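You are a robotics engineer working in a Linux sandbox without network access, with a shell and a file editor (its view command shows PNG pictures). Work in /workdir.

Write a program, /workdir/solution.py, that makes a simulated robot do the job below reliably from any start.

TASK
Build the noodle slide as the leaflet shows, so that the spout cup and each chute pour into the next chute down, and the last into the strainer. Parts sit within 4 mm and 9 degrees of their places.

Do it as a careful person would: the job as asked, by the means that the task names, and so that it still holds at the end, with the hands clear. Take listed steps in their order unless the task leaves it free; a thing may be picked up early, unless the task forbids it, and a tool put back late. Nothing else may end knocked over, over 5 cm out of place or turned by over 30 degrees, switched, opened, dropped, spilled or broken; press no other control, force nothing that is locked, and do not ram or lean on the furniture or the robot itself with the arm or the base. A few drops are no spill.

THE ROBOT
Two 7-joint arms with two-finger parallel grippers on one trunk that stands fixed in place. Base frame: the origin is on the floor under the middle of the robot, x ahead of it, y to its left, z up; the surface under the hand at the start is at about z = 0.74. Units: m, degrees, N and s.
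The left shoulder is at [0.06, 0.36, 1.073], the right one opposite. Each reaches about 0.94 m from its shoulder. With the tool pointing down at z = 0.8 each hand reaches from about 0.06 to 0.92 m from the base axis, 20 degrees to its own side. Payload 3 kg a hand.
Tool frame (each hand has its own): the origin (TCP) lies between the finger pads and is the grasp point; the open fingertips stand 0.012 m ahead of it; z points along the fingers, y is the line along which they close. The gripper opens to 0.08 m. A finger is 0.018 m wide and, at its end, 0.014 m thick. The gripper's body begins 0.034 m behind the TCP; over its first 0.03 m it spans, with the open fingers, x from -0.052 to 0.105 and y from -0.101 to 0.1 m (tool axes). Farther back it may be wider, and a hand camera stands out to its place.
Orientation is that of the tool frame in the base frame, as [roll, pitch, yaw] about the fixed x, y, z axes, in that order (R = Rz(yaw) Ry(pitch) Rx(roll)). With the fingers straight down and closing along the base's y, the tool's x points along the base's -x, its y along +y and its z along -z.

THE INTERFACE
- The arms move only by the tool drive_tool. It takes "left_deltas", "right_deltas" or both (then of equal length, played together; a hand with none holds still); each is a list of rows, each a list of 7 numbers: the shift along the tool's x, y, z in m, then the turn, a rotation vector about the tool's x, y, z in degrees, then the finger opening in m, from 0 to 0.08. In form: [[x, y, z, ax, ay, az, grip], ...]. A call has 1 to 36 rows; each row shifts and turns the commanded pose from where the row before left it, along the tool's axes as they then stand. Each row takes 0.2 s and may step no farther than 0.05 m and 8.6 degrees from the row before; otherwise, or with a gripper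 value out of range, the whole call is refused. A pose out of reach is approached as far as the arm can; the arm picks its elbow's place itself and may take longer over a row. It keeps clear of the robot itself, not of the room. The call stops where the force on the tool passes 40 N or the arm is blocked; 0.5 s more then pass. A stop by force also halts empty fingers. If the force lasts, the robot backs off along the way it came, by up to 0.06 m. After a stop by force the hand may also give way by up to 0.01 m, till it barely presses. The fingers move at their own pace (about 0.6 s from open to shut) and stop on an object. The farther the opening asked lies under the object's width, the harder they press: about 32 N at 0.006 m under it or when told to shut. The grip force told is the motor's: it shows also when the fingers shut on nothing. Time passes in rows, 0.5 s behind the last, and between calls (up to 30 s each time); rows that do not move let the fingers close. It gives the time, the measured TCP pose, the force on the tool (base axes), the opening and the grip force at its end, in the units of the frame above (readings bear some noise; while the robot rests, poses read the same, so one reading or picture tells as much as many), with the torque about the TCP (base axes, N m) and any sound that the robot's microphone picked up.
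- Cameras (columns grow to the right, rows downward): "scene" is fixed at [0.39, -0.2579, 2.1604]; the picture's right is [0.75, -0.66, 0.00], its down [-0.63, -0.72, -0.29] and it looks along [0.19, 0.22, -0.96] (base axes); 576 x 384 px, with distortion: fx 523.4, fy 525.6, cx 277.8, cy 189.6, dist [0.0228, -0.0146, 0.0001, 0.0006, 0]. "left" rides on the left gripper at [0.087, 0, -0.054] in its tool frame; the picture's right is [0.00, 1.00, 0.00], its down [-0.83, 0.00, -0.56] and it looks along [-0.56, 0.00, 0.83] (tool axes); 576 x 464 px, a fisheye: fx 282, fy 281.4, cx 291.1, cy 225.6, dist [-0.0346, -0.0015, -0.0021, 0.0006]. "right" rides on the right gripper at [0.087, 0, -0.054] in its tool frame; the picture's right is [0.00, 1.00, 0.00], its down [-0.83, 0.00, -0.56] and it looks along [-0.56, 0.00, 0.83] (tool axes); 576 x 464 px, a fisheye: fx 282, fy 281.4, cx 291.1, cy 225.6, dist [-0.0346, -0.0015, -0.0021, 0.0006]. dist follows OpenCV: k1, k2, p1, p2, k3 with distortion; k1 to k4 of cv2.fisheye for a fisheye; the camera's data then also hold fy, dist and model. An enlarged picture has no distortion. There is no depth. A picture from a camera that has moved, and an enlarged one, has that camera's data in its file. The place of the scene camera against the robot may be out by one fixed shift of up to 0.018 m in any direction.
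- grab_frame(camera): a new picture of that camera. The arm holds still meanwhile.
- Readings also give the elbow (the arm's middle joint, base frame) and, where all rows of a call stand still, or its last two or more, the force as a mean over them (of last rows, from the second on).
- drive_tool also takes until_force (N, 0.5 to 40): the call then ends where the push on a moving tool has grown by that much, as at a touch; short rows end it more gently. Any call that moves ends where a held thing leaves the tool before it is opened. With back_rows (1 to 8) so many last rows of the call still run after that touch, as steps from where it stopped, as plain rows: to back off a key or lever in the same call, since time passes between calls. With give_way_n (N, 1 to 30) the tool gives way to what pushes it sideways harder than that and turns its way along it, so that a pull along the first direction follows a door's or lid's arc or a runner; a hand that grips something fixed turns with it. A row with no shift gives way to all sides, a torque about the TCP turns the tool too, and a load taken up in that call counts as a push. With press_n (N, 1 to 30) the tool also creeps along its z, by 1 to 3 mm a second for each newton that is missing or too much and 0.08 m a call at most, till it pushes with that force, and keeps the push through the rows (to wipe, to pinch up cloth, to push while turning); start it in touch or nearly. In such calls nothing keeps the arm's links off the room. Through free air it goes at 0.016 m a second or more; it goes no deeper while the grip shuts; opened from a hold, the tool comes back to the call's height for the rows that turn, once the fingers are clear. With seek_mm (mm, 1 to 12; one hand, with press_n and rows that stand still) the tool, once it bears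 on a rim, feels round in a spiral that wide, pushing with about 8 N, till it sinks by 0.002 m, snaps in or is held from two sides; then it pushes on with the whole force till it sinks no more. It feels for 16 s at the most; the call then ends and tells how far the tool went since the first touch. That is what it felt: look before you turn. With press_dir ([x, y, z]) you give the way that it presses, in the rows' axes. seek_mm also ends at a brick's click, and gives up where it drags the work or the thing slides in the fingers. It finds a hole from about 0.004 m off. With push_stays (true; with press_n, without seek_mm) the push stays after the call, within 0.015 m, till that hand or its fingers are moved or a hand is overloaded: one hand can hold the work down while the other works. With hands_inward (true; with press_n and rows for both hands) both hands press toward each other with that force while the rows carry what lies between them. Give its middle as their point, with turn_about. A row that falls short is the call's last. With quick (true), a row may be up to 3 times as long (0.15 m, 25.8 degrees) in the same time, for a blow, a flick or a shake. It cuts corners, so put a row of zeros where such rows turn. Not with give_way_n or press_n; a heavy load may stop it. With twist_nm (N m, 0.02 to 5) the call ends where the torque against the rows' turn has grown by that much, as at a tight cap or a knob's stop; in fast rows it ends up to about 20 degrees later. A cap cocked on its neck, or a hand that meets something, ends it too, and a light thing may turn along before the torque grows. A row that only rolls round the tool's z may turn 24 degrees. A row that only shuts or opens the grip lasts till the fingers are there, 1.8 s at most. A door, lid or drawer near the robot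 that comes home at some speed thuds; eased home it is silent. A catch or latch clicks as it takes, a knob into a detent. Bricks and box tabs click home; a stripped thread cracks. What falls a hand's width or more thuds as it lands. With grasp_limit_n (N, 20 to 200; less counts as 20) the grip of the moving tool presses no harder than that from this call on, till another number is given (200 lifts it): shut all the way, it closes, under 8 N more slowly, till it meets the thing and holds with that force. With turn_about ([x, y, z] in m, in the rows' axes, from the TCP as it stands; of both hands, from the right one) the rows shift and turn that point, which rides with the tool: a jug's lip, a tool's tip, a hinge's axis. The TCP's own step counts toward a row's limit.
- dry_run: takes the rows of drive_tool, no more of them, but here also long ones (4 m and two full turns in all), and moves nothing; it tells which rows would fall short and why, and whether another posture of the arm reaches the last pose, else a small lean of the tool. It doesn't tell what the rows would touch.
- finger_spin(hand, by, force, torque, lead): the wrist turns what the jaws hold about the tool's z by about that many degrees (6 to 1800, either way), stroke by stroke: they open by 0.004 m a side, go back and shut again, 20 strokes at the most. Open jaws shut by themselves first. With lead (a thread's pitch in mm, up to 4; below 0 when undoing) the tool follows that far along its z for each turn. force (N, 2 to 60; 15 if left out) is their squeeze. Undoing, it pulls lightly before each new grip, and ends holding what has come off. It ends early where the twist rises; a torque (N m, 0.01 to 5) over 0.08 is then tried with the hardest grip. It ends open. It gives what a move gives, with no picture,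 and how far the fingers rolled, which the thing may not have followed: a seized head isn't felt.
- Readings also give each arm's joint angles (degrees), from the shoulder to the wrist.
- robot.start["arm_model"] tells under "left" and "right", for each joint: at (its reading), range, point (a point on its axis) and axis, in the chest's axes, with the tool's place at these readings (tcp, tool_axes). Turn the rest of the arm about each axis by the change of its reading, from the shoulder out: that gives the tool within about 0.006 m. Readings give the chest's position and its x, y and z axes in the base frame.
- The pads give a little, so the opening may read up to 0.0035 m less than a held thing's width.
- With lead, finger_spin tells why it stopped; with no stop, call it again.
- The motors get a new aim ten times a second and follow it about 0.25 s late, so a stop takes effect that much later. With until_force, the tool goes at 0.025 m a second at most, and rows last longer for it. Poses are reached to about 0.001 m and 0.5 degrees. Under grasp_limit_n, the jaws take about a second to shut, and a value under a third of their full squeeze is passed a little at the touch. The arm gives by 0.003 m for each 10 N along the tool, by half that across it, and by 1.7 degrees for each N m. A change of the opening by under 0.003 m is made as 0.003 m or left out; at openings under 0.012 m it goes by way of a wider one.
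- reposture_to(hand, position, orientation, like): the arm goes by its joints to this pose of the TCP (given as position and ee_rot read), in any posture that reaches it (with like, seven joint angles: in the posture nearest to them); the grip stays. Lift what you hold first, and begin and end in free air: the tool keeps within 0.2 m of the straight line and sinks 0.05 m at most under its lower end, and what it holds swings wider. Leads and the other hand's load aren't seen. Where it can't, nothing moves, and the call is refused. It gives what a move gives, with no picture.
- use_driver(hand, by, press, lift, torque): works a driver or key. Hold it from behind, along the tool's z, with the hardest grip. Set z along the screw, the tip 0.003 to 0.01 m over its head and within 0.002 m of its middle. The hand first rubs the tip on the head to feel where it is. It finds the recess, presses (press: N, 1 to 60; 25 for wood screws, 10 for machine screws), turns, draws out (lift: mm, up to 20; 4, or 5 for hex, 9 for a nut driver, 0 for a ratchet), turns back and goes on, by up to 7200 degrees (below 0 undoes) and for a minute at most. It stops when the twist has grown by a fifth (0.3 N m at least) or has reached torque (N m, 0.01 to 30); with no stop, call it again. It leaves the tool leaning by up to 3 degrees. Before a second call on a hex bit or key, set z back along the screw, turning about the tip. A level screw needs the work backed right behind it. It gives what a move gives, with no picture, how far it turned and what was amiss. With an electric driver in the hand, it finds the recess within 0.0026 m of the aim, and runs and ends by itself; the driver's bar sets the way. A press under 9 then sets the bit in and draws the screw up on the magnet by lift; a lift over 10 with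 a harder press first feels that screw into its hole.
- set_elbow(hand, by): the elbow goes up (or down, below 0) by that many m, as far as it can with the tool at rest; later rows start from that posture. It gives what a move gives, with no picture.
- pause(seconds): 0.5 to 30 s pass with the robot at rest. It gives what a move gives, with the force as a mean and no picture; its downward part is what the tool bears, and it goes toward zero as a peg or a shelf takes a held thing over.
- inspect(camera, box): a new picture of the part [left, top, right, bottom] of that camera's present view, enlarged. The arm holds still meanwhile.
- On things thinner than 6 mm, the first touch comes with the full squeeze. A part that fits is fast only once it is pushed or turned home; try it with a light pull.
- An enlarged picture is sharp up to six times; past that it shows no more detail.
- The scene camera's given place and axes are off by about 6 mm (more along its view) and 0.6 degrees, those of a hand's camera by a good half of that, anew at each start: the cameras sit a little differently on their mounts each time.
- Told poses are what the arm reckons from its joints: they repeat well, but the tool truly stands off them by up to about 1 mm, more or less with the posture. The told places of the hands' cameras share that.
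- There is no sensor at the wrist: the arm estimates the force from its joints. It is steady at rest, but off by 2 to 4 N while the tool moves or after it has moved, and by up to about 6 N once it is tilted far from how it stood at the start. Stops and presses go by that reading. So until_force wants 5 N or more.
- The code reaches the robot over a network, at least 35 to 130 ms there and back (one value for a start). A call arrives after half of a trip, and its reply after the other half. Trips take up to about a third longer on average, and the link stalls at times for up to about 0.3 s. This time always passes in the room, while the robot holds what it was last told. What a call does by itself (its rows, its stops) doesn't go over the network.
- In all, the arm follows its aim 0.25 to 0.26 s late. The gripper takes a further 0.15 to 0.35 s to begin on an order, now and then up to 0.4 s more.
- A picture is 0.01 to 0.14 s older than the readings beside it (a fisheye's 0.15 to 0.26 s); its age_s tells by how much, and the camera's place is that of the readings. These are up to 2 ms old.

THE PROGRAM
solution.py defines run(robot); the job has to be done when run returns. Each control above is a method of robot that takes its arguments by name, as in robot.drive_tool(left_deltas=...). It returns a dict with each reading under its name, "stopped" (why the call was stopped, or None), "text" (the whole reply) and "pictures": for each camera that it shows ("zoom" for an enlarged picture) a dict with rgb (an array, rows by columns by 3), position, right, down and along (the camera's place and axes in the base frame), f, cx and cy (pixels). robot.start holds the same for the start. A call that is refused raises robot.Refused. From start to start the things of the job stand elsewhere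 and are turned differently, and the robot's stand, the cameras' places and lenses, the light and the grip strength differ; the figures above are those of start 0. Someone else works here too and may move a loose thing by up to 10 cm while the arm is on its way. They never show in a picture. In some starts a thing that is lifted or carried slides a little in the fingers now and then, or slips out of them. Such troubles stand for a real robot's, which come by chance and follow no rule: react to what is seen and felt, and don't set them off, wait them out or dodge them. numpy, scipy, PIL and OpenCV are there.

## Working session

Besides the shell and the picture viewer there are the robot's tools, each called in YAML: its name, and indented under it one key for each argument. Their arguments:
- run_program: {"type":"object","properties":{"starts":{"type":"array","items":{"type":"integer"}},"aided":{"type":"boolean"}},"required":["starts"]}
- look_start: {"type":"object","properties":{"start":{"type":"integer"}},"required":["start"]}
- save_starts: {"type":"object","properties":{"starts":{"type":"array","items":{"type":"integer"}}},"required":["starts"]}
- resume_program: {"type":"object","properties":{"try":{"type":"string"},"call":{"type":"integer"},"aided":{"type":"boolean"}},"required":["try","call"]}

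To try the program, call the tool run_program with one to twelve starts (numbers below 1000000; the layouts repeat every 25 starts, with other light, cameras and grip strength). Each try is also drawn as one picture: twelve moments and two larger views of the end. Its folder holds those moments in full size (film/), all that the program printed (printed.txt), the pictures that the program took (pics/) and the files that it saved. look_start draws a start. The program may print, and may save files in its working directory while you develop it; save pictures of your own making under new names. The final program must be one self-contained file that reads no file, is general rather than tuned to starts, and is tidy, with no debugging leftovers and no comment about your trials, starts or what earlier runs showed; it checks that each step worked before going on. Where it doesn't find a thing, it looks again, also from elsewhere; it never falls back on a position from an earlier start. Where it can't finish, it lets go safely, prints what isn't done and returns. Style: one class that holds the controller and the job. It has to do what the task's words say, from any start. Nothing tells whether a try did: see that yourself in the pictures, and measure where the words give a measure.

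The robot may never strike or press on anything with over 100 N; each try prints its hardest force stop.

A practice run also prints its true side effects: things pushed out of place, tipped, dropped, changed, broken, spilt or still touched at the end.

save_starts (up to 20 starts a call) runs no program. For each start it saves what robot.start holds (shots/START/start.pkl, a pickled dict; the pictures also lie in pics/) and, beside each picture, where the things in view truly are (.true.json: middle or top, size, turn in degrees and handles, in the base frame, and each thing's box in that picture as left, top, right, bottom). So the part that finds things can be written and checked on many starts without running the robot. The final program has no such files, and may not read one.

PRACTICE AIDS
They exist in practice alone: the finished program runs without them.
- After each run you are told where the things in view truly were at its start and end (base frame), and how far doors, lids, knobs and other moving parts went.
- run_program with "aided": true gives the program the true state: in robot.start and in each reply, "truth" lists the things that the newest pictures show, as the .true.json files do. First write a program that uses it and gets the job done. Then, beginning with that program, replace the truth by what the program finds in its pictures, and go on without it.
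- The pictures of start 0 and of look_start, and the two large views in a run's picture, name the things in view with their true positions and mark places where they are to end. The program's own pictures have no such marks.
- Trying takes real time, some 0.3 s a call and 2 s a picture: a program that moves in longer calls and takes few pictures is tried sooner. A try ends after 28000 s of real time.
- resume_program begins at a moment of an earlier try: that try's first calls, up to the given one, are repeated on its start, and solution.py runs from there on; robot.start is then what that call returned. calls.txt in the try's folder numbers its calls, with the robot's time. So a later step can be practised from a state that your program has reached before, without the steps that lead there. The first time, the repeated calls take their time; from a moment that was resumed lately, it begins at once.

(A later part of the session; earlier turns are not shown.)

```bash
cd /workdir && wc -l src/*.py dev_tail.py && cat src/00_head.py src/10_geometry.py src/20_kit.py
```

```text
   24 src/00_head.py
  236 src/10_geometry.py
  120 src/20_kit.py
  156 src/30_arm.py
  337 src/40_vision.py
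  496 src/50_job.py
  117 dev_tail.py
 1486 total
"""Builds the noodle slide with two arms, in the order of its leaflet.

Every thing is a model made of a few solids. The hand cameras find each model by its colours
and measure it by its edges; the same solids keep the hands clear of whatever stands about.
Lengths are in m and angles in degrees, except in the models, which are given in mm.
"""
from functools import lru_cache
from itertools import islice
from types import SimpleNamespace as Record

import cv2
import numpy as np
from scipy.optimize import least_squares
from scipy.spatial.transform import Rotation

MM = 0.001
UP = np.array([0.0, 0.0, 1.0])
HANDS = ("right", "left")
TABLE_HEIGHT = 0.74
TRAY_FLOOR = 4 * MM
WIDE_OPEN = 0.08
AZIMUTH_STEP = 15


# ---------------------------------------------------------------- poses

def pose(place=(0, 0, 0), turn=(0, 0, 0)):
    """4 x 4 poses from places and rotation vectors in degrees; either may be a stack."""
    place, turn = np.broadcast_arrays(np.array(place, float), np.array(turn, float))
    out = np.tile(np.eye(4), place.shape[:-1] + (1, 1))
    matrices = Rotation.from_rotvec(np.radians(turn).reshape(-1, 3)).as_matrix()
    out[..., :3, :3] = matrices.reshape(place.shape + (3,))
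    out[..., :3, 3] = place
    return out


def upright(place=(0, 0, 0), yaw=0.0):
    return pose(place, np.multiply.outer(yaw, UP))


def pointing(place=(0, 0, 0), yaw=0.0, tilt=0.0):
    """A tool pose: fingers down, then leaned away from the camera's side, then turned."""
    return upright(place, yaw) @ pose(turn=np.multiply.outer(180.0 - np.array(tilt), [0, 1, 0]))


def raised(at, height):
    return pose(np.multiply.outer(height, UP)) @ at


def nudged(at, steps):
    """The pose after steps of a shift and a turn each, in its own axes."""
    return at @ pose(steps[..., :3], steps[..., 3:])


def inverse(at):
    return np.linalg.inv(at)


def apply(at, points):
    return np.asarray(points, float) @ at[..., :3, :3].swapaxes(-1, -2) + at[..., None, :3, 3]


def place_of(at):
    return at[..., :3, 3]


def yaw_of(at):
    return np.degrees(np.arctan2(at[..., 1, 0], at[..., 0, 0]))


def lean_of(at):
    return np.degrees(np.arccos(np.clip(at[..., 2, 2], -1, 1)))


def turn_of(at):
    return np.degrees(Rotation.from_matrix(at[..., :3, :3]).as_rotvec())


def step_between(first, second):
    """The step that nudges the first pose to the second."""
    way = inverse(first) @ second
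    return np.concatenate([place_of(way), turn_of(way)], -1)


def wrap(angle, period=360.0):
    return (angle + period / 2) % period - period / 2


def length(vectors):
    return np.sqrt(np.sum(np.square(vectors), axis=-1))


def unit(vectors):
    return vectors / (length(vectors)[..., None] + 1e-12)


def dot(first, second):
    return np.sum(first * second, axis=-1)


def spread_evenly(weights, count):
    """Indices of so many items, each drawn by its weight."""
    total = np.cumsum(weights)
    return np.searchsorted(total, (np.arange(count) + 0.5) / count * total[-1])


# ---------------------------------------------------------------- solids

def solid(outline, colour=None, place=(0, 0, 0), turn=(0, 0, 0), form="round", core=(0, 0), drawn=True):
    """A body swept round its z axis from an outline of (radius, height) pairs, all in mm.

    The colour is one name, or one for each side of the outline. The form is "round",
    "half" (only y <= 0 is there) or "square". A core stretches the body by that much to
    both sides along x and y. The edges of a drawn body are sharp enough to measure by.
    """
    outline, core = np.array(outline, float) * MM, np.array(core, float) * MM
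    reach = core + outline[:, 0].max()
    return Record(
        outline=outline, form=form, core=core, drawn=drawn, pose=pose(np.array(place) * MM, turn),
        colours=colour if isinstance(colour, tuple) else (colour,) * len(outline),
        low=np.array([-reach[0], -reach[1], outline[:, 1].min()]),
        high=np.array([reach[0], 0.0 if form == "half" else reach[1], outline[:, 1].max()]))


def block(low, high, colour=None, turn=(0, 0, 0)):
    """A box between two corners in mm, turned about its middle."""
    middle, half = np.add(high, low) / 2, np.subtract(high, low) / 2
    side = half[:2].min()
    outline = [(0, -half[2]), (side, -half[2]), (side, half[2]), (0, half[2])]
    return solid(outline, colour, middle, turn, "square", half[:2] - side)


def sides(outline):
    return zip(outline, np.roll(outline, -1, 0))


def ring(body, radius, height, spacing):
    """Evenly spaced points and their tangents on one ring of a solid."""
    if body.form == "half":
        angle = np.linspace(-np.pi, 0, 33)
        line = radius * np.stack([np.cos(angle), np.sin(angle)], 1)
    elif body.form == "square" or radius <= 0:
        line = np.array([(1, 1), (-1, 1), (-1, -1), (1, -1), (1, 1)]) * (body.core + radius)
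    else:
        angle = (np.arange(65) + 0.5) * np.pi / 32
        circle = np.stack([np.cos(angle), np.sin(angle)], 1)
        line = radius * circle + np.sign(circle) * body.core
    return along_line(np.column_stack([line, np.full(len(line), height)]), spacing)


def along_line(line, spacing):
    pieces = np.diff(line, axis=0)
    ends = np.cumsum(length(pieces))
    count = int(ends[-1] / spacing + 0.5)
    way = (np.arange(count) + 0.5) * ends[-1] / max(count, 1)
    piece = np.searchsorted(ends, way)
    tangents = unit(pieces)[piece]
    return line[piece + 1] - tangents * (ends[piece] - way)[:, None], tangents


def surface(solids, spacing):
    """Points on the solids, with their normals and colours."""
    points, normals, colours = [], [], []
    for body in solids:
        outline = body.outline.copy()
        outline[outline[:, 0] == 0, 0] = -body.core.min()
        for (first, second), colour in zip(sides(outline), body.colours):
            rows = int(np.ceil(length(second - first) / spacing))
            out, up = unit(second - first)[::-1] * [1, -1]
            for share in (np.arange(rows) + 0.5) / rows:
                on, tangents = ring(body, *(first + share * (second - first)), spacing)
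                points.append(apply(body.pose, on))
                normals.append((out * np.cross(tangents, UP) + up * UP) @ body.pose[:3, :3].T)
                colours += [colour or ""] * len(on)
    return np.concatenate(points), np.concatenate(normals), np.array(colours)


def upright_lines(body, first, second, eye):
    """The lines between two rings that show as edges: corners, cut lips and silhouettes."""
    angles, stretch = [], 1.0
    if body.form == "square" and first[0] and second[0]:
        angles, stretch = list(np.radians([45, 135, 225, 315])), 2 ** 0.5
    elif body.form == "half" and (first[0] or second[0]):
        angles = [0.0, np.pi]
    if body.form != "square" and first[0] and second[0] and second[1] > first[1] and not body.core.any():
        radius = first[0] + (second[0] - first[0]) * (eye[2] - first[1]) / (second[1] - first[1])
        if abs(radius) < length(eye[:2]):
            grazing = np.arctan2(eye[1], eye[0]) + np.array([-1, 1]) * np.arccos(radius / length(eye[:2]))
            angles += [angle for angle in grazing if body.form == "round" or np.sin(angle) < 0]
    ways = [stretch * np.array([np.cos(angle), np.sin(angle)]) for angle in angles]
    return [np.array([[*(way * radius + np.sign(way) * body.core), height] for radius, height in (first, second)])
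            for way in ways]


def edges(solids, eye, spacing):
    """Points and tangents on the drawn solids' edges, as seen from the eye."""
    points, tangents = [], []
    for body in solids:
        seen_from = apply(inverse(body.pose), eye)[0]
        for first, second in sides(body.outline) if body.drawn else ():
            pieces = [ring(body, *first, spacing)] if first[0] else []
            pieces += [along_line(line, spacing) for line in upright_lines(body, first, second, seen_from)]
            points += [apply(body.pose, on) for on, _ in pieces]
            tangents += [along @ body.pose[:3, :3].T for _, along in pieces]
    return np.concatenate(points), np.concatenate(tangents)


def solid_distance(body, points):
    """Signed distance to a solid from points in its own frame."""
    flat = np.maximum(np.abs(points[:, :2]) - body.core, 0)
    radius = flat.max(1) if body.form == "square" else length(flat)
    nearest, inside = np.full(len(points), np.inf), np.zeros(len(points), bool)
    closed = np.where((body.outline == 0) & [True, False], -1.0, body.outline)
    for (r0, z0), (r1, z1) in sides(closed):
        dr, dz, wr, wz = r1 - r0, z1 - z0, radius - r0, points[:, 2] - z0
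        share = np.clip((wr * dr + wz * dz) / (dr * dr + dz * dz), 0, 1)
        nearest = np.minimum(nearest, (wr - share * dr) ** 2 + (wz - share * dz) ** 2)
        if dz:
            inside ^= ((wz < 0) != (wz < dz)) & (wr < wz * dr / dz)
    distance = np.sqrt(nearest) * np.where(inside, -1, 1)
    return np.maximum(distance, points[:, 1]) if body.form == "half" else distance


def placed(solids, at):
    """The solids, each with the pose that takes base points into its own frame."""
    return [(body, inverse(at @ body.pose)) for body in solids]


def touches(balls, bodies):
    """Whether any of the balls (x, y, z, radius) cuts one of the placed solids."""
    low, high = (balls[:, :3] - balls[:, 3:]).min(0), (balls[:, :3] + balls[:, 3:]).max(0)
    for body, into in bodies:
        middle = (np.add(body.low, body.high) / 2 - place_of(into)) @ into[:3, :3]
        half = (body.high - body.low) / 2 @ np.abs(into[:3, :3])
        if (middle + half < low).any() or (middle - half > high).any():
            continue
        near = balls[(np.abs(balls[:, :3] - middle) < half + balls[:, 3:]).all(1)]
        if len(near) and (solid_distance(body, apply(into, near[:, :3])) < near[:, 3]).any():
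            return True
    return False


def hidden(points, eye, bodies):
    """Which points the placed solids hide from the eye."""
    out = np.zeros(len(points), bool)
    rays, distance = unit(eye - points), length(eye - points)
    for body, into in bodies:
        start, ray = apply(into, points), rays @ into[:3, :3].T + 1e-9
        to_low, to_high = (body.low - start) / ray, (body.high - start) / ray
        enter = np.maximum(np.minimum(to_low, to_high).max(1), 1.0 * MM)
        leave = np.minimum(np.maximum(to_low, to_high).min(1), distance)
        cut = np.flatnonzero((leave > enter) & ~out)
        if len(cut):
            chord = (leave - enter)[cut]
            steps = np.linspace(0, 1, int(np.clip(chord.max() / (1.5 * MM), 3, 40)))
            along = enter[cut, None] + chord[:, None] * steps
            samples = start[cut, None] + along[..., None] * ray[cut, None]
            depth = solid_distance(body, samples.reshape(-1, 3)).reshape(along.shape)
            out[cut] = depth.min(1) < -0.3 * MM
    return out


# ---------------------------------------------------------------- the kit

WIGGLE = (0, 4, -4, 0)


def cylinder(radius, low, high, colour=None, **more):
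    return solid([(0, low), (radius, low), (radius, high), (0, high)], colour, **more)


def peg(place, colour):
    return solid([(0, 0), (6.1, 0), (6.1, 12), (4.4, 15), (0, 15)], colour, place, form="square")


def gutter(outline, height, slope):
    """A half pipe of bamboo that falls along +x."""
    colours = tuple("green" if side == 1 else "cream" for side in range(len(outline)))
    lying = pose(turn=(0, slope, 0)) @ pose(turn=(0, 0, 90)) @ pose(turn=(90, 0, 0))
    return solid(outline, colours, (0, 0, height), turn_of(lying), "half")


def tray(size, colour):
    outline = [(0, 0), (12, 0), (12, 14), (9, 14), (9, 4), (0, 4)]
    return [solid(outline, colour, core=np.array(size) / 2 - 12)]


def hold(tips, width, period=AZIMUTH_STEP, cost=0.0, along=0):
    """How fingers take a part: with their tips at this height and so far along its x, closing along y or periods on."""
    return Record(tips=np.array([along, 0, tips]) * MM, width=width * MM, period=period, cost=cost)


def kind(solids, period, twists=(0,), depth=0.0, marked=False, holds=()):
    """A kind of thing.

    It looks the same again after a turn by its period (0: any turn); of a marked kind only the last solid shows
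    the turn. It sinks into its seat by its depth, at one of its twists.
    """
    return Record(solids=solids, period=period, twists=twists, depth=depth, marked=marked, holds=holds)


def pillar(height):
    solids = [cylinder(13.05, 0.4, height, "green"), peg((0, 0, height), "cream")]
    return kind(solids, period=90, twists=WIGGLE, depth=15 * MM, marked=True,
                holds=[hold(height + 2, 12, 90), hold(height - 19, 26, cost=2.0)])


PEGS = {"pump": (-110.15, 3.95), "shortest pillar": (38.0, -75.0), "short pillar": (89.9, 8.05),
        "tall pillar": (4.9, 65.95), "tallest pillar": (-105.1, 65.85)}
PILLARS = {"shortest pillar": 35, "short pillar": 84, "tall pillar": 133, "tallest pillar": 170}
STRAINER_RING = (-58.05, -64.1)
DISH_RINGS = ((-38.05, 11.9), (26.0, -4.05))
BASIN_HALF = np.array([150.0, 110.0])

BASIN = [
    solid([(0, 0), (15, 0), (15, 32), (12, 32), (12, 6), (0, 6)], "navy", core=BASIN_HALF - 15, drawn=False),
    solid([(24.5, 6.5), (28.4, 6.5), (28.7, 12.4), (25.6, 12.4)], "white", (*STRAINER_RING, 0)),
    *(solid([(0, 6.2), (15.8, 6.2), (15.2, 12.4), (0, 12.4)], "white", (*spot, 0)) for spot in PEGS.values()),
    *(peg((*spot, 12.4), "white") for spot in PEGS.values()),
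    *(solid([(17.2, 24.3), (20.7, 24.3), (21, 30.5), (17.9, 30.5)], "white", (*spot, 0)) for spot in DISH_RINGS),
    *(cylinder(20.7, 6, 24.3, "navy", place=(*spot, 0), drawn=False) for spot in DISH_RINGS)]
CHUTE = [
    gutter([(0, -75), (22.9, -75), (22.9, 75.3), (19.9, 75.3), (19.9, -71.8), (0, -71.8)], 43, 8),
    cylinder(15.2, 0, 19, "green", drawn=False)]
SPOUT_CUP = [
    solid([(0, 0.3), (16.8, 0.3), (16.8, 17.6), (26.8, 17.6), (27, 62.4), (23.8, 62.4), (24, 24.3), (0, 24.3)], "green"),
    gutter([(6.6, 27), (8, 27), (8, 52.8), (6.6, 52.8)], 41.1, 7)]
STRAINER = [solid([(0, 0.5), (22.7, 0.5), (23.7, 9.7), (31.1, 40.4), (28.3, 40.4), (21, 4.3), (0, 4.3)], "yellow")]
DISH = [solid([(0, 0), (15.2, 0), (16.2, 8.1), (22.1, 26), (19.3, 26), (13.5, 4), (0, 4)], "red")]
PUMP = [solid([(0, 0.4), (22, 0.4), (22.3, 46.3), (22.4, 51.4), (0, 51.4)], "white"), cylinder(6.9, 51.4, 54.9, "red")]
LID = [solid([(0, 0), (23, 0), (23, 7.1), (27.9, 7.1), (27.9, 11), (0, 11)], "cream"),
       solid([(0, 11), (6.6, 11), (7.7, 24.1), (0, 24.1)], "green")]
OPEN_PADS = [block((-9.2, 40.3, -5.5), (9.2, 49.1, 9.2), "dark"), block((-9.2, -49.1, -5.5), (9.2, -40.3, 9.2), "dark")]

KINDS = {
    "open pads": kind(OPEN_PADS, period=180),
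    "basin": kind(BASIN, period=360),
    "blue tray": kind(tray((300, 220), "blue"), period=180),
    "cream tray": kind(tray((230, 300), "cream"), period=180),
    "leaflet": kind([block((-2, -210, -8), (2, 210, 274), "paper", (0, 20, 0))], period=360),
    **{name: pillar(height) for name, height in PILLARS.items()},
    "chute": kind(CHUTE, period=360, twists=WIGGLE, depth=15 * MM,
                  holds=[hold(30 - 0.14 * along, 46, 180, abs(along) / 15, along) for along in range(-45, 46, 15)]),
    "spout cup": kind(SPOUT_CUP, period=360, twists=WIGGLE, depth=15 * MM, marked=True, holds=[hold(44, 54)]),
    "strainer": kind(STRAINER, period=0, depth=6 * MM, holds=[hold(28, 62)]),
    "dish": kind(DISH, period=0, depth=6 * MM, holds=[hold(14, 43)]),
    "pump": kind(PUMP, period=0, twists=range(0, 91, 5), depth=15 * MM, holds=[hold(28, 44.5)]),
    "lid": kind(LID, period=0, depth=7 * MM, holds=[hold(12.7, 15)]),
}


def seat(spot, height, yaw=0.0):
    return upright(np.array([*spot, height]) * MM, yaw)


def on_pillar(name, yaw, above=0.0):
    return seat(PEGS[name], 12 + PILLARS[name] + above, yaw)


# The leaflet's steps: which kind of part goes where, in the basin's frame.
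STEPS = [
    ("pump", seat(PEGS["pump"], 12)),
    ("strainer", seat(STRAINER_RING, 6)),
    ("dish", seat(DISH_RINGS[0], 24)),
    ("dish", seat(DISH_RINGS[1], 24)),
    ("shortest pillar", seat(PEGS["shortest pillar"], 12)),
    ("chute", on_pillar("shortest pillar", 180)),
    ("short pillar", seat(PEGS["short pillar"], 12)),
    ("chute", on_pillar("short pillar", -90)),
    ("tall pillar", seat(PEGS["tall pillar"], 12)),
    ("chute", on_pillar("tall pillar", 0)),
    ("tallest pillar", seat(PEGS["tallest pillar"], 12)),
    ("spout cup", on_pillar("tallest pillar", 0)),
    ("lid", on_pillar("tallest pillar", 0, above=55.2)),
]
FURNISHINGS = ["blue tray", "cream tray", "leaflet"]
# The table stands in a corner: a wall runs along its left side, beyond the cream tray.
WALL = [block((-300, 0, 0), (1400, 100, 2000))]
WALL_BEYOND_TRAY, NEAREST_WALL = 0.31, 0.53
TABLE = placed([block((450, -1000, -60), (1400, 1000, 0))], upright(TABLE_HEIGHT * UP))
```

```bash
cd /workdir && cat src/30_arm.py src/40_vision.py
```

```text
# ---------------------------------------------------------------- the arms

UPPER_ARM, FOREARM, ELBOW_OFFSET, WRIST_OFFSET, HAND_LENGTH = 0.316, 0.384, 0.0825, 0.088, 0.207
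FINGER_BALL = 2 * MM
CAMERA = pose((0.0866, 0, -0.054), (0, -34.2, 0))


def balls_over(solids, spacing):
    """Balls (x, y, z, radius) that cover the solids' surface."""
    points = surface(solids, spacing)[0]
    return np.column_stack([points, np.full(len(points), spacing / 2)])


def balls_along(start, end, radius, count):
    return np.column_stack([np.linspace(start, end, count), np.full(count, radius)])


def moved(balls, poses):
    """The balls at each of the poses, in one list."""
    points = apply(poses, balls[:, :3]).reshape(-1, 3)
    return np.column_stack([points, np.resize(balls[:, 3], len(points))])


FINGER = balls_over([block((-9, 0, -8), (9, 14.5, 12)), block((-9, 2, -16), (9, 20, -8)),
                     block((-10, 4, -34), (10, 26, -16))], 2 * FINGER_BALL)
PALM = np.vstack([
    balls_over([block((-18, -101, -60), (18, 101, -35)), block((-29, -101, -110), (29, 101, -60))], 9 * MM),
    balls_over([block((-52, -18, -81), (-29, 18, -45)), block((81, -12, -78), (105, 12, -54), turn=(0, -34, 0))],
               6 * MM),
    balls_along((0.03, 0, -0.094), (0.083, 0, -0.075), 0.012, 7),
    balls_along((0, 0, -0.135), (0, 0, -0.27), 0.05, 6),
    balls_along((0, 0.04, -0.13), (0, 0.07, -0.13), 0.028, 3)])


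def fingers(opening):
    finger = FINGER + [0, opening / 2, 0, 0]
    return np.vstack([finger, finger * [1, -1, 1, 1]])


def angle_about(axis, first, second):
    return np.degrees(np.arctan2(dot(np.cross(first, second), axis), dot(first, second)))


def posture(shoulder, tools):
    """The arm with its elbow up at these tool poses: joint angles, wrist and elbow."""
    upper, lower = np.hypot(UPPER_ARM, ELBOW_OFFSET), np.hypot(FOREARM, ELBOW_OFFSET)
    along = tools[..., :3, 2]
    flange = place_of(tools) - HAND_LENGTH * along - shoulder
    forearm = unit(unit(flange) - 0.6 * UP)
    for _ in range(8):
        offset = unit(forearm - dot(forearm, along)[..., None] * along)
        wrist = flange - WRIST_OFFSET * offset
        span, outward = length(wrist), unit(wrist * [1, 1, 0])
        rise = np.arcsin(wrist[..., 2] / span)
        lift = rise + np.arccos(np.clip((upper ** 2 + span ** 2 - lower ** 2) / (2 * upper * span), -1, 1))
        drop = rise - np.arccos(np.clip((lower ** 2 + span ** 2 - upper ** 2) / (2 * lower * span), -1, 1))
        upper_slope = lift + np.arctan2(ELBOW_OFFSET, UPPER_ARM)
        lower_slope = drop - np.arctan2(ELBOW_OFFSET, FOREARM)
        forearm = np.cos(lower_slope)[..., None] * outward + np.sin(lower_slope)[..., None] * UP
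    side = -np.sign(shoulder[1])
    joints = np.stack([
        side * np.degrees(np.arctan2(outward[..., 1], outward[..., 0])),
        90 - np.degrees(upper_slope),
        np.zeros_like(span),
        np.degrees(upper_slope - lower_slope),
        side * angle_about(forearm, np.cross(UP, outward), unit(np.cross(forearm, along))),
        np.degrees(np.arccos(np.clip(dot(forearm, along), -1, 1))),
        wrap(side * angle_about(along, -offset, tools[..., :3, 0]) + 45) - 45], -1)
    elbow = upper * (np.cos(lift)[..., None] * outward + np.sin(lift)[..., None] * UP)
    return Record(joints=joints, wrist=shoulder + wrist, elbow=shoulder + elbow, hinge=unit(np.cross(forearm, along)))


def strain(joints):
    """How awkward the joint angles are: 0 at ease, infinite where they aren't safely in reach."""
    easy = np.array([(-80, 80), (-70, 75), (-1, 1), (65, 155), (-60, 60), (30, 140), (-150, 70)])
    limit = np.array([(-150, 150), (-90, 92), (-2, 2), (38, 168), (-130, 130), (11, 168), (-200, 110)])
    share = ((joints[..., None] - easy) / (limit - easy)).max(-1).clip(0)
    return np.where(share.max(-1) > 1, np.inf, share ** 2 @ [1, 1, 1, 6, 2, 3, 1.5])


def arm_balls(arm):
    """Balls over the forearm, which is wide along the wrist's hinge."""
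    middles = arm.wrist + np.linspace(0, 1, 8)[:, None, None] * (arm.elbow - arm.wrist)
    points = np.vstack([middles, middles[:3] + 0.065 * arm.hinge, middles[:3] - 0.065 * arm.hinge]).reshape(-1, 3)
    return np.column_stack([points, np.full(len(points), 0.07)])


def is_free(shoulder, tools, balls, margin, bodies):
    """Whether the arm reaches the tool poses, with the balls that ride on the tool clear of the bodies by the margin."""
    arm = posture(shoulder, tools)
    return (np.isfinite(strain(arm.joints)).all()
            and not touches(np.vstack([moved(balls + [0, 0, 0, margin], tools), arm_balls(arm)]), bodies + TABLE))


def glide(shoulder, start, end, stride=0.047):
    """Tool poses on the way from start to end; the hand turns about the upright the way that its wrist allows."""
    ends = np.array([start, end])
    joints = posture(shoulder, ends).joints
    wrist_turn = -np.sign(shoulder[1]) * np.diff(joints[:, 0] - joints[:, 6])[0]
    headings = np.degrees(np.arctan2(ends[:, 1, 1], ends[:, 0, 1]))
    spin = wrist_turn + wrap(headings[1] - headings[0] - wrist_turn)
    swing, shift = turn_of(upright(yaw=-spin) @ end @ inverse(start)), place_of(end) - place_of(start)
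    count = int(max(length(shift), np.radians(abs(spin) + length(swing)) * 0.33) / stride) + 1
    shares = np.arange(1, count + 1) / count
    poses = upright(yaw=spin * shares) @ pose(turn=np.outer(shares, swing)) @ start
    poses[:, :3, 3] = place_of(start) + np.outer(shares, shift)
    return poses


def drawn_in(shoulder, at, radius, height):
    """The tool pose at no less than this height, and no farther out from the shoulder than the radius."""
    out = (place_of(at) - shoulder) * [1, 1, 0]
    return pose(-unit(out) * max(length(out) - radius, 0) + UP * max(height - at[2, 3], 0)) @ at


def route(shoulder, start, goal, balls, bodies):
    """Corners of a free way to the goal: up, across and down, as low as may be. None if there is none."""
    for height in np.arange(min(start[2, 3], goal[2, 3]), 1.3, 0.025):
        for radius in (1.0, 0.76, 0.64):
            corners = [start, *(drawn_in(shoulder, at, radius, height) for at in (start, goal)), goal]
            if all(is_free(shoulder, glide(shoulder, *corners[leg:leg + 2], 0.015), balls, margin, bodies)
                   for leg, margin in ((1, 12 * MM), (0, 1 * MM), (2, 1 * MM))):
                return [at for before, at in zip(corners, corners[1:-1]) if not np.allclose(at, before)] + [goal]
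    return None


def laden(name, grip):
    """Balls over a hand that holds a part, in the tool's frame."""
    return np.vstack([PALM, fingers(grip.width), moved(outline_balls(name), inverse(grip.tool))])


@lru_cache(maxsize=None)
def outline_balls(name):
    return balls_over(KINDS[name].solids, 5 * MM)


@lru_cache(maxsize=None)
def grips_of(name):
    """All ways to grip a kind: the tool's pose in its frame, its width there, the opening to come by, and a cost."""
    grips, own = [], placed(KINDS[name].solids, pose())
    for way in KINDS[name].holds:
        for tilt in range(-50, 51, 10):
            rise = 12 * MM * np.cos(np.radians(tilt)) + 9 * MM * np.sin(np.radians(abs(tilt)))
            cost = way.cost + (tilt / (25 if tilt > 0 else 45)) ** 2
            for tool in pointing(way.tips + rise * UP, np.arange(0, 360, way.period), tilt):
                if not touches(moved(PALM, tool), own):
                    grips += [Record(tool=tool, width=way.width, opening=way.width + 2 * gap, cost=cost + extra)
                              for gap, extra in ((9 * MM, 0), (4 * MM, 2))]
    return grips


def fitting_turns(name, at):
    """The poses in which a kind fits the same place."""
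    return at @ upright(yaw=np.arange(0, 360, KINDS[name].period or AZIMUTH_STEP))


# ---------------------------------------------------------------- pictures

COLOURS = ("dark", "red", "green", "yellow", "navy", "blue", "paper", "cream", "white")
SLANTS = 6


def ramp(value, low, high):
    return np.clip((value - low) / (high - low), 0, 1)


def camera_of(picture):
    at = pose(picture["position"])
    at[:3, :3] = Rotation.from_matrix(np.stack([picture[way] for way in ("right", "down", "along")], 1)).as_matrix()
    return at


def lens_of(picture):
    return Record(fx=float(picture["f"]), fy=float(picture["fy"]), cx=float(picture["cx"]), cy=float(picture["cy"]),
                  k=[float(each) for each in picture["dist"]])


def white_of(rgb):
    """The logarithm of white's red, green and blue, by the gripper's grey body at the picture's foot."""
    return np.log(np.median(rgb[425:455, 200:380].reshape(-1, 3), 0) + 8.0) + [0.32, 0.37, 0.42]


def colour_maps(rgb, white):
    """How well each pixel matches each colour."""
    logs = np.log(cv2.GaussianBlur(rgb.astype(np.float32), (0, 0), 0.7) + 8) - white.astype(np.float32)
    warm, cool, light = logs[..., 0] - logs[..., 1], logs[..., 2] - logs[..., 1], logs.mean(-1)
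    plain = ramp(abs(warm - 0.02), 0.14, 0.07)
    grey = plain * ramp(abs(cool - 0.01), 0.15, 0.07)
    maps = {
        "dark": ramp(light, -0.7, -1.4),
        "red": ramp(warm + cool, 0.15, 0.45),
        "green": ramp(warm, -0.02, -0.12) * ramp(cool, -0.15, -0.35),
        "yellow": ramp(warm, 0.03, 0.1) * ramp(warm + cool, -0.12, -0.28),
        "navy": ramp(cool - warm, 0.12, 0.28) * ramp(light, -0.35, -0.6),
        "blue": ramp(cool - warm, 0.07, 0.17) * ramp(light, -0.8, -0.5),
        "paper": grey * ramp(light, -0.4, -0.15),
        "cream": plain * ramp(cool, -0.03, -0.1) * ramp(cool, -0.65, -0.45) * ramp(light, -1.3, -0.7),
        "white": grey * ramp(light, -0.9, -0.3)}
    return np.uint8([maps[name] * 255 for name in COLOURS])


def gradients(rgb):
    """The picture's slopes to the right and downward, as shares of the brightness about."""
    smooth = cv2.GaussianBlur(rgb.astype(np.float32), (0, 0), 0.9)
    about = 8 * (cv2.GaussianBlur(smooth.mean(-1), (0, 0), 6)[..., None] * 0.5 + 90)
    return cv2.Sobel(smooth, -1, 1, 0) / about, cv2.Sobel(smooth, -1, 0, 1) / about


def edge_maps(right, down):
    """Thin edges, sorted by the slant of their normals."""
    angle = 0.5 * np.arctan2(2 * dot(right, down), dot(right, right) - dot(down, down))
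    strength = np.sqrt(dot(right, right) + dot(down, down))
    rows, columns = np.indices(angle.shape, np.float32)
    beside = [cv2.remap(strength, columns + way * np.cos(angle), rows + way * np.sin(angle), cv2.INTER_LINEAR)
              for way in (-1, 1)]
    thin = ramp(strength, 0.012, 0.045) * (strength >= np.maximum(*beside))
    misses = [abs(wrap(np.degrees(angle) - slant * 180 / SLANTS, 180)) for slant in range(SLANTS)]
    return np.uint8([thin * ramp(miss, 35, 20) * 255 for miss in misses])


def blurred(view, blur):
    """The colour maps, then the edge maps, as rows of pixels, spread by about so many pixels."""
    spread = 2.0 ** int(np.clip(np.round(np.log2(max(blur, 1))), 0, 3))
    if spread not in view.spread:
        maps = [cv2.GaussianBlur(each, (0, 0), 0.6 * spread) for each in view.colours]
        maps += [cv2.convertScaleAbs(cv2.GaussianBlur(each * np.float32(2.5 * spread), (0, 0), spread))
                 for each in view.edges]
        view.spread[spread] = np.reshape(maps, (len(maps), -1))
    return view.spread[spread]


def project(view, points, poses):
    """Columns and rows in a fisheye picture of a thing's points, for each of its poses."""
    into = (inverse(view.camera) @ poses)[..., :3, :].astype(np.float32)
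    local = into.reshape(-1, 4) @ np.vstack([points.T, np.ones(len(points))]).astype(np.float32)
    x, y, z = np.moveaxis(local.reshape(*into.shape[:-1], len(points)), -2, 0)
    aside = np.sqrt(x * x + y * y + 1e-12)
    angle = np.arctan2(aside, z)
    square, lens = angle * angle, view.lens
    scale = angle * (1 + square * (lens.k[0] + square * (lens.k[1] + square * (lens.k[2] + square * lens.k[3])))) / aside
    return x * scale * lens.fx + lens.cx, y * scale * lens.fy + lens.cy


def pixels(view, columns, rows):
    """Flat indices of these pixels; the picture's border stands for all beyond it."""
    height, width = view.free.shape
    return (np.clip(rows + 0.5, 0, height - 1).astype(np.int32) * width
            + np.clip(columns + 0.5, 0, width - 1).astype(np.int32))


def in_sight(view, points, at):
    return view.free.ravel()[pixels(view, *project(view, points, at))]


def lens_circle(lens, shape):
    free = np.zeros(shape, np.uint8)
    cv2.circle(free, (int(lens.cx), int(lens.cy)), int(lens.fx), 1, -1)
    free[:3], free[-3:], free[:, :3], free[:, -3:] = 0, 0, 0, 0
    return free.astype(bool)


def unmasked(view):
    return Record(**{**vars(view), "free": lens_circle(view.lens, view.free.shape)})


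def without(view, balls):
    """The view less the pixels that the balls cover."""
    free = view.free.astype(np.uint8)
    distance = length(balls[:, :3] - place_of(view.camera))
    shown = distance > 4 * balls[:, 3]
    radii = view.lens.fx * balls[shown, 3] / distance[shown] * 1.3
    for column, row, radius in zip(*project(view, balls[shown, :3], pose()), radii):
        cv2.circle(free, (int(column), int(row)), int(radius) + 1, 0, -1)
    return Record(**{**vars(view), "free": free.astype(bool)})


# ---------------------------------------------------------------- matching models to pictures

@lru_cache(maxsize=None)
def model(name, mark=False):
    """A kind's solids with samples of their surface; with mark, only the solid that shows its turn."""
    solids = KINDS[name].solids[-1:] if mark else KINDS[name].solids
    rough = surface(solids, 4 * MM)[0]
    size = length(np.ptp(rough, axis=0))
    points, normals, colours = surface(solids, float(np.clip(size / 60, 1.0 * MM, 4 * MM)))
    return Record(solids=solids, own=placed(KINDS[name].solids, pose()), size=size, points=points, normals=normals,
                  colours=colours, palette=sorted(set(colours)), middle=(rough.min(0) + rough.max(0)) / 2)


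def sketch(shape, eye, per_colour, spacing):
    """What an eye in a model's frame sees of it: coloured points, and points on edges with tangents."""
    facing = dot(shape.normals, unit(eye - shape.points)).clip(0)
    patches, areas = [], []
    for colour in shape.palette:
        weights = facing * (shape.colours == colour) + 1e-12
        points = shape.points[spread_evenly(weights, 2 * per_colour)]
        shown = ~hidden(points, eye, shape.own)
        patches.append(points[spread_evenly(shown + 1e-9, per_colour)])
        areas.append(weights.sum() * shown.mean())
    points, tangents = edges(shape.solids, eye, spacing)
    shown = (length(np.cross(tangents, unit(points - eye))) > 0.3) & ~hidden(points, eye, shape.own)
    say = np.diag(ramp(np.array(areas) / (sum(areas) + 1.0), 0.0, 0.03))
    return Record(patches=np.vstack(patches), says=np.repeat(say, per_colour, 0), points=points[shown],
                  tangents=tangents[shown],
                  channels=np.repeat([COLOURS.index(colour) for colour in shape.palette], per_colour))


@lru_cache(maxsize=None)
def stock_sketch(name, mark, azimuth, elevation):
    shape = model(name, mark)
    eye = shape.middle + apply(upright(yaw=azimuth) @ pose(turn=(0, -elevation, 0)), [0.3, 0, 0])[0]
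    drawn = sketch(shape, eye, 24, shape.size / 35)
    every = slice(None, None, len(drawn.points) // 110 + 1)
    drawn.points, drawn.tangents = drawn.points[every], drawn.tangents[every]
    return drawn


def edge_normals(view, drawn, poses):
    """Where a sketch's edge points show, and the angles of their normals there."""
    columns, rows = project(view, drawn.points, poses)
    next_columns, next_rows = project(view, drawn.points + 0.5 * MM * drawn.tangents, poses)
    return columns, rows, np.arctan2(next_columns - columns, rows - next_rows)


def evidence(view, drawn, poses, blur, with_edges=True):
    """For each pose, what the view shows of a sketch's colours and edges, and what it could show."""
    maps, free = blurred(view, blur), view.free.ravel()
    out = np.zeros((2, len(poses), drawn.says.shape[1] + 1))
    at = pixels(view, *project(view, drawn.patches, poses))
    out[:, :, :-1] = (maps[drawn.channels, at] * free[at]) @ drawn.says / 255, free[at] @ drawn.says
    if with_edges:
        columns, rows, angles = edge_normals(view, drawn, poses)
        at, slants = pixels(view, columns, rows), np.round(angles / np.pi * SLANTS).astype(int) % SLANTS
        out[:, :, -1] = (maps[len(COLOURS) + slants, at] * free[at]).sum(1) / 255, free[at].sum(1)
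    return out


def likeness(found):
    """From 0 to 1, the agreement in colours times that in edges; what is hardly seen counts little."""
    means = (found[0] + 1.2) / (found[1] + 6)
    return np.exp(np.log(means[:, :-1]).mean(1)) * means[:, -1]


def rough_likeness(name, poses, views, vagueness, mark=False, with_edges=True):
    """The likeness of a kind at many poses, by stock sketches and with edges spread by the vagueness."""
    shape = model(name, mark)
    found = np.zeros((2, len(poses), len(shape.palette) + 1))
    for view in views:
        way = np.einsum("ni,nij->nj", place_of(view.camera) - place_of(poses), poses[:, :3, :3]) - shape.middle
        azimuth = np.round(np.degrees(np.arctan2(way[:, 1], way[:, 0])) / 15) * 15
        elevation = np.round(np.degrees(np.arcsin(unit(way)[:, 2])) / 15) * 15
        sides_seen, which = np.unique(azimuth + 1j * elevation, return_inverse=True)
        blur = vagueness * view.lens.fx / np.median(length(way))
        for index, side in enumerate(sides_seen):
            chosen = np.flatnonzero(which == index)
            drawn = stock_sketch(name, mark, side.real, side.imag)
            found[:, chosen] += evidence(view, drawn, poses[chosen], blur, with_edges)
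    return likeness(found)


def settle(name, pivots, inner, views, play, tries):
    """The likest place near each pivot, by a random search that narrows. The kind stands at inner from its pivot."""
    chance = np.random.default_rng(0)
    lever = length(apply(inner, model(name).middle)[0]) + model(name).size / 4
    vagueness, shrink = max(*play[:3], np.radians(min(play[3:].max(), 10)) * lever / 2), 1.0
    while True:
        steps = chance.normal(size=(len(pivots), tries, 6)) * play * shrink
        steps[:, 0] = 0
        tried = nudged(pivots[:, None], steps)
        scores = rough_likeness(name, tried.reshape(-1, 4, 4) @ inner, views, 0.6 * vagueness * shrink)
        scores = scores.reshape(-1, tries)
        pivots = tried[np.arange(len(pivots)), scores.argmax(1)]
        shrink *= 0.7
        if vagueness * shrink < 0.6 * MM:
            return pivots, scores.max(1)


def exact_sketch(name, at, view, others, mark=False):
    """A kind's sketch for one view, less what the hand and the other things hide."""
    shape, eye = model(name, mark), place_of(view.camera)
    own_eye = apply(inverse(at), eye)[0]
    scale = view.lens.fx / length(own_eye - shape.middle)
    drawn = sketch(shape, own_eye, 60, min(2.2 / scale, shape.size / 25))
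    shown = [in_sight(view, points, at) & ~hidden(apply(at, points), eye, others)
             for points in (drawn.patches, drawn.points)]
    return Record(patches=drawn.patches, channels=drawn.channels, says=drawn.says * shown[0][:, None],
                  points=drawn.points[shown[1]], tangents=drawn.tangents[shown[1]], view=view, scale=scale,
                  share=shown[1].sum() / max(len(shown[1]), 1))


def edge_misses(drawn, at, reach):
    """For a sketch's edge points: where they are, the way across them, and how far that way an edge shows."""
    view, points = drawn.view, apply(at, drawn.points)
    across = unit(np.cross(drawn.tangents @ at[:3, :3].T, points - place_of(view.camera)))
    steps = np.linspace(-reach, reach, 17)
    lines = [np.float32(here[:, None] + (there - here)[:, None] * steps / reach)
             for here, there in zip(project(view, points, pose()), project(view, points + reach * across, pose()))]
    right, down = (cv2.remap(slope, *lines, cv2.INTER_LINEAR) for slope in view.gradients)
    angles = edge_normals(view, drawn, at)[2][:, None, None]
    strength = length(right * np.cos(angles) + down * np.sin(angles))
    askew = length(down * np.cos(angles) - right * np.sin(angles))
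    before, middle, after = strength[:, :-2], strength[:, 1:-1], strength[:, 2:]
    peaks = (middle > before) & (middle >= after) & (middle > 0.015) & (askew[:, 1:-1] < 0.5 * middle)
    best = np.argmax(peaks * np.sqrt(middle) * np.exp(-2 * (steps[1:-1] / reach) ** 2), 1)
    before, middle, after, found = (values[np.arange(len(best)), best] for values in (before, middle, after, peaks))
    miss = steps[best + 1] + 0.5 * (before - after) / (before - 2 * middle + after - 1e-9) * (steps[1] - steps[0])
    weight = np.minimum(middle / 0.06, 1) / (1 + (2.5 * miss / reach) ** 2) ** 2
    return points[found], across[found], miss[found], weight[found]


def sharpen(sketches, pivot, inner, expected, play):
    """The pivot that lays the sketches' edges on the views', held to the expected one by its play, and its doubt.

    Blur and shade make a thing look a little larger or smaller, so each view may swell it by a fraction of a mm.
    """
    stiffness = np.diag(play ** -2.0)
    for reach in (4.0, 3.0, 3.0, 2.2, 2.2, 2.2):
        normal, pull = stiffness.copy(), stiffness @ step_between(pivot, expected)
        for drawn in sketches:
            points, across, miss, weight = edge_misses(drawn, pivot @ inner, reach / drawn.scale)
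            if len(points) > 5:
                points, across = apply(inverse(pivot), points), across @ pivot[:3, :3]
                swell = dot(across, points - points.mean(0))
                rows = np.column_stack([across, np.radians(np.cross(points, across)), miss, unit(swell) * len(swell) ** 0.5])
                sums = rows.T * weight * (drawn.scale / 1.2) ** 2 @ rows
                sums -= np.outer(sums[7], sums[7]) / (sums[7, 7] + (0.4 * MM) ** -2)
                normal += sums[:6, :6]
                pull += sums[:6, 6]
        pivot = nudged(pivot, np.linalg.solve(normal, pull))
    return pivot, np.linalg.inv(normal)


def measure(name, expected, views, others, play, pivot=None):
    """A kind's pose near an expected one, its doubt, its likeness and how much of it the best view shows.

    The play, in mm and degrees, tells how far it may have shifted along and turned about the pivot's axes.
    """
    pivot = upright(place_of(expected)) if pivot is None else pivot
    inner, play = inverse(pivot) @ expected, np.multiply(play, [MM, MM, MM, 1, 1, 1])
    rough = settle(name, pivot[None], inner, views, play * 0.7, 150)[0][0]
    sketches = [exact_sketch(name, rough @ inner, view, others) for view in views]
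    fine, doubt = sharpen([drawn for drawn in sketches if len(drawn.points)], rough, inner, pivot, play)
    found = sum(evidence(drawn.view, drawn, (fine @ inner)[None], 1) for drawn in sketches)
    return Record(pose=fine @ inner, doubt=doubt, likeness=likeness(found)[0], found=found[:, 0],
                  share=max(drawn.share for drawn in sketches))


def best_fit(name, expected, view, others, plays, pivot=None):
    """Measures with more and more play; a looser fit counts only if it is clearly the better one."""
    fits = [measure(name, expected, [view], others, play, pivot) for play in plays]
    return fits[np.argmax([fit.likeness / 1.2 ** index for index, fit in enumerate(fits)])]


def turned_by_mark(name, at, views):
    """The pose turned about its own axis to where the kind's mark shows best."""
    turned = at @ upright(yaw=np.arange(-0.5, 0.5, 1 / 120) * KINDS[name].period)
    return turned[np.argmax(rough_likeness(name, turned, views, 1.2 * MM, mark=True))]


def near_its_colour(name, spots, views):
    """Which spots have the kind's rarest colour close by, in most of the views that show them."""
    shape = model(name)
    channel = min(COLOURS.index(colour) for colour in shape.palette)
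    middles = spots + shape.middle * UP
    votes, voters = np.zeros((2, len(spots)))
    for view in views:
        gaps = cv2.distanceTransform(np.uint8((view.colours[channel] < 150) | ~view.free), cv2.DIST_L2, 3).ravel()
        at = pixels(view, *project(view, middles, pose()))
        shown = view.free.ravel()[at]
        votes += shown & (gaps[at] / view.lens.fx * length(middles - place_of(view.camera)) < 0.03)
        voters += shown
    return votes > 0.45 * voters


def search(name, spots, turns, step, views):
    """Of a kind's turned poses on a grid of spots, the few that settle into the best likeness."""
    spots = spots[near_its_colour(name, spots, views)]
    if not len(spots):
        return []
    poses = (pose(spots)[:, None] @ turns).reshape(-1, 4, 4)
    match = rough_likeness(name, poses, views, 0.6 * step, with_edges=False)
    poses = poses[np.argsort(-match)[:4000]]
    match = rough_likeness(name, poses, views, 0.6 * step)
    extent = apply(poses, np.array([[-1, 0, 0], [1, 0, 0]]) * model(name).size / 3 * (KINDS[name].period > 90))
    seeds = []
    while len(seeds) < 25 and match.max() > 0:
        seeds.append(poses[np.argmax(match)])
        match[length(extent - extent[np.argmax(match)]).max(1) < 2.5 * step] = 0
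    play = np.array([step, step, 1 * MM, 0, 0, np.degrees(2.5 * step / model(name).size)]) * 0.7
    seeds, match = settle(name, np.array(seeds), pose(), views, play, 30)
    return seeds[np.argsort(-match)[:3]]
```

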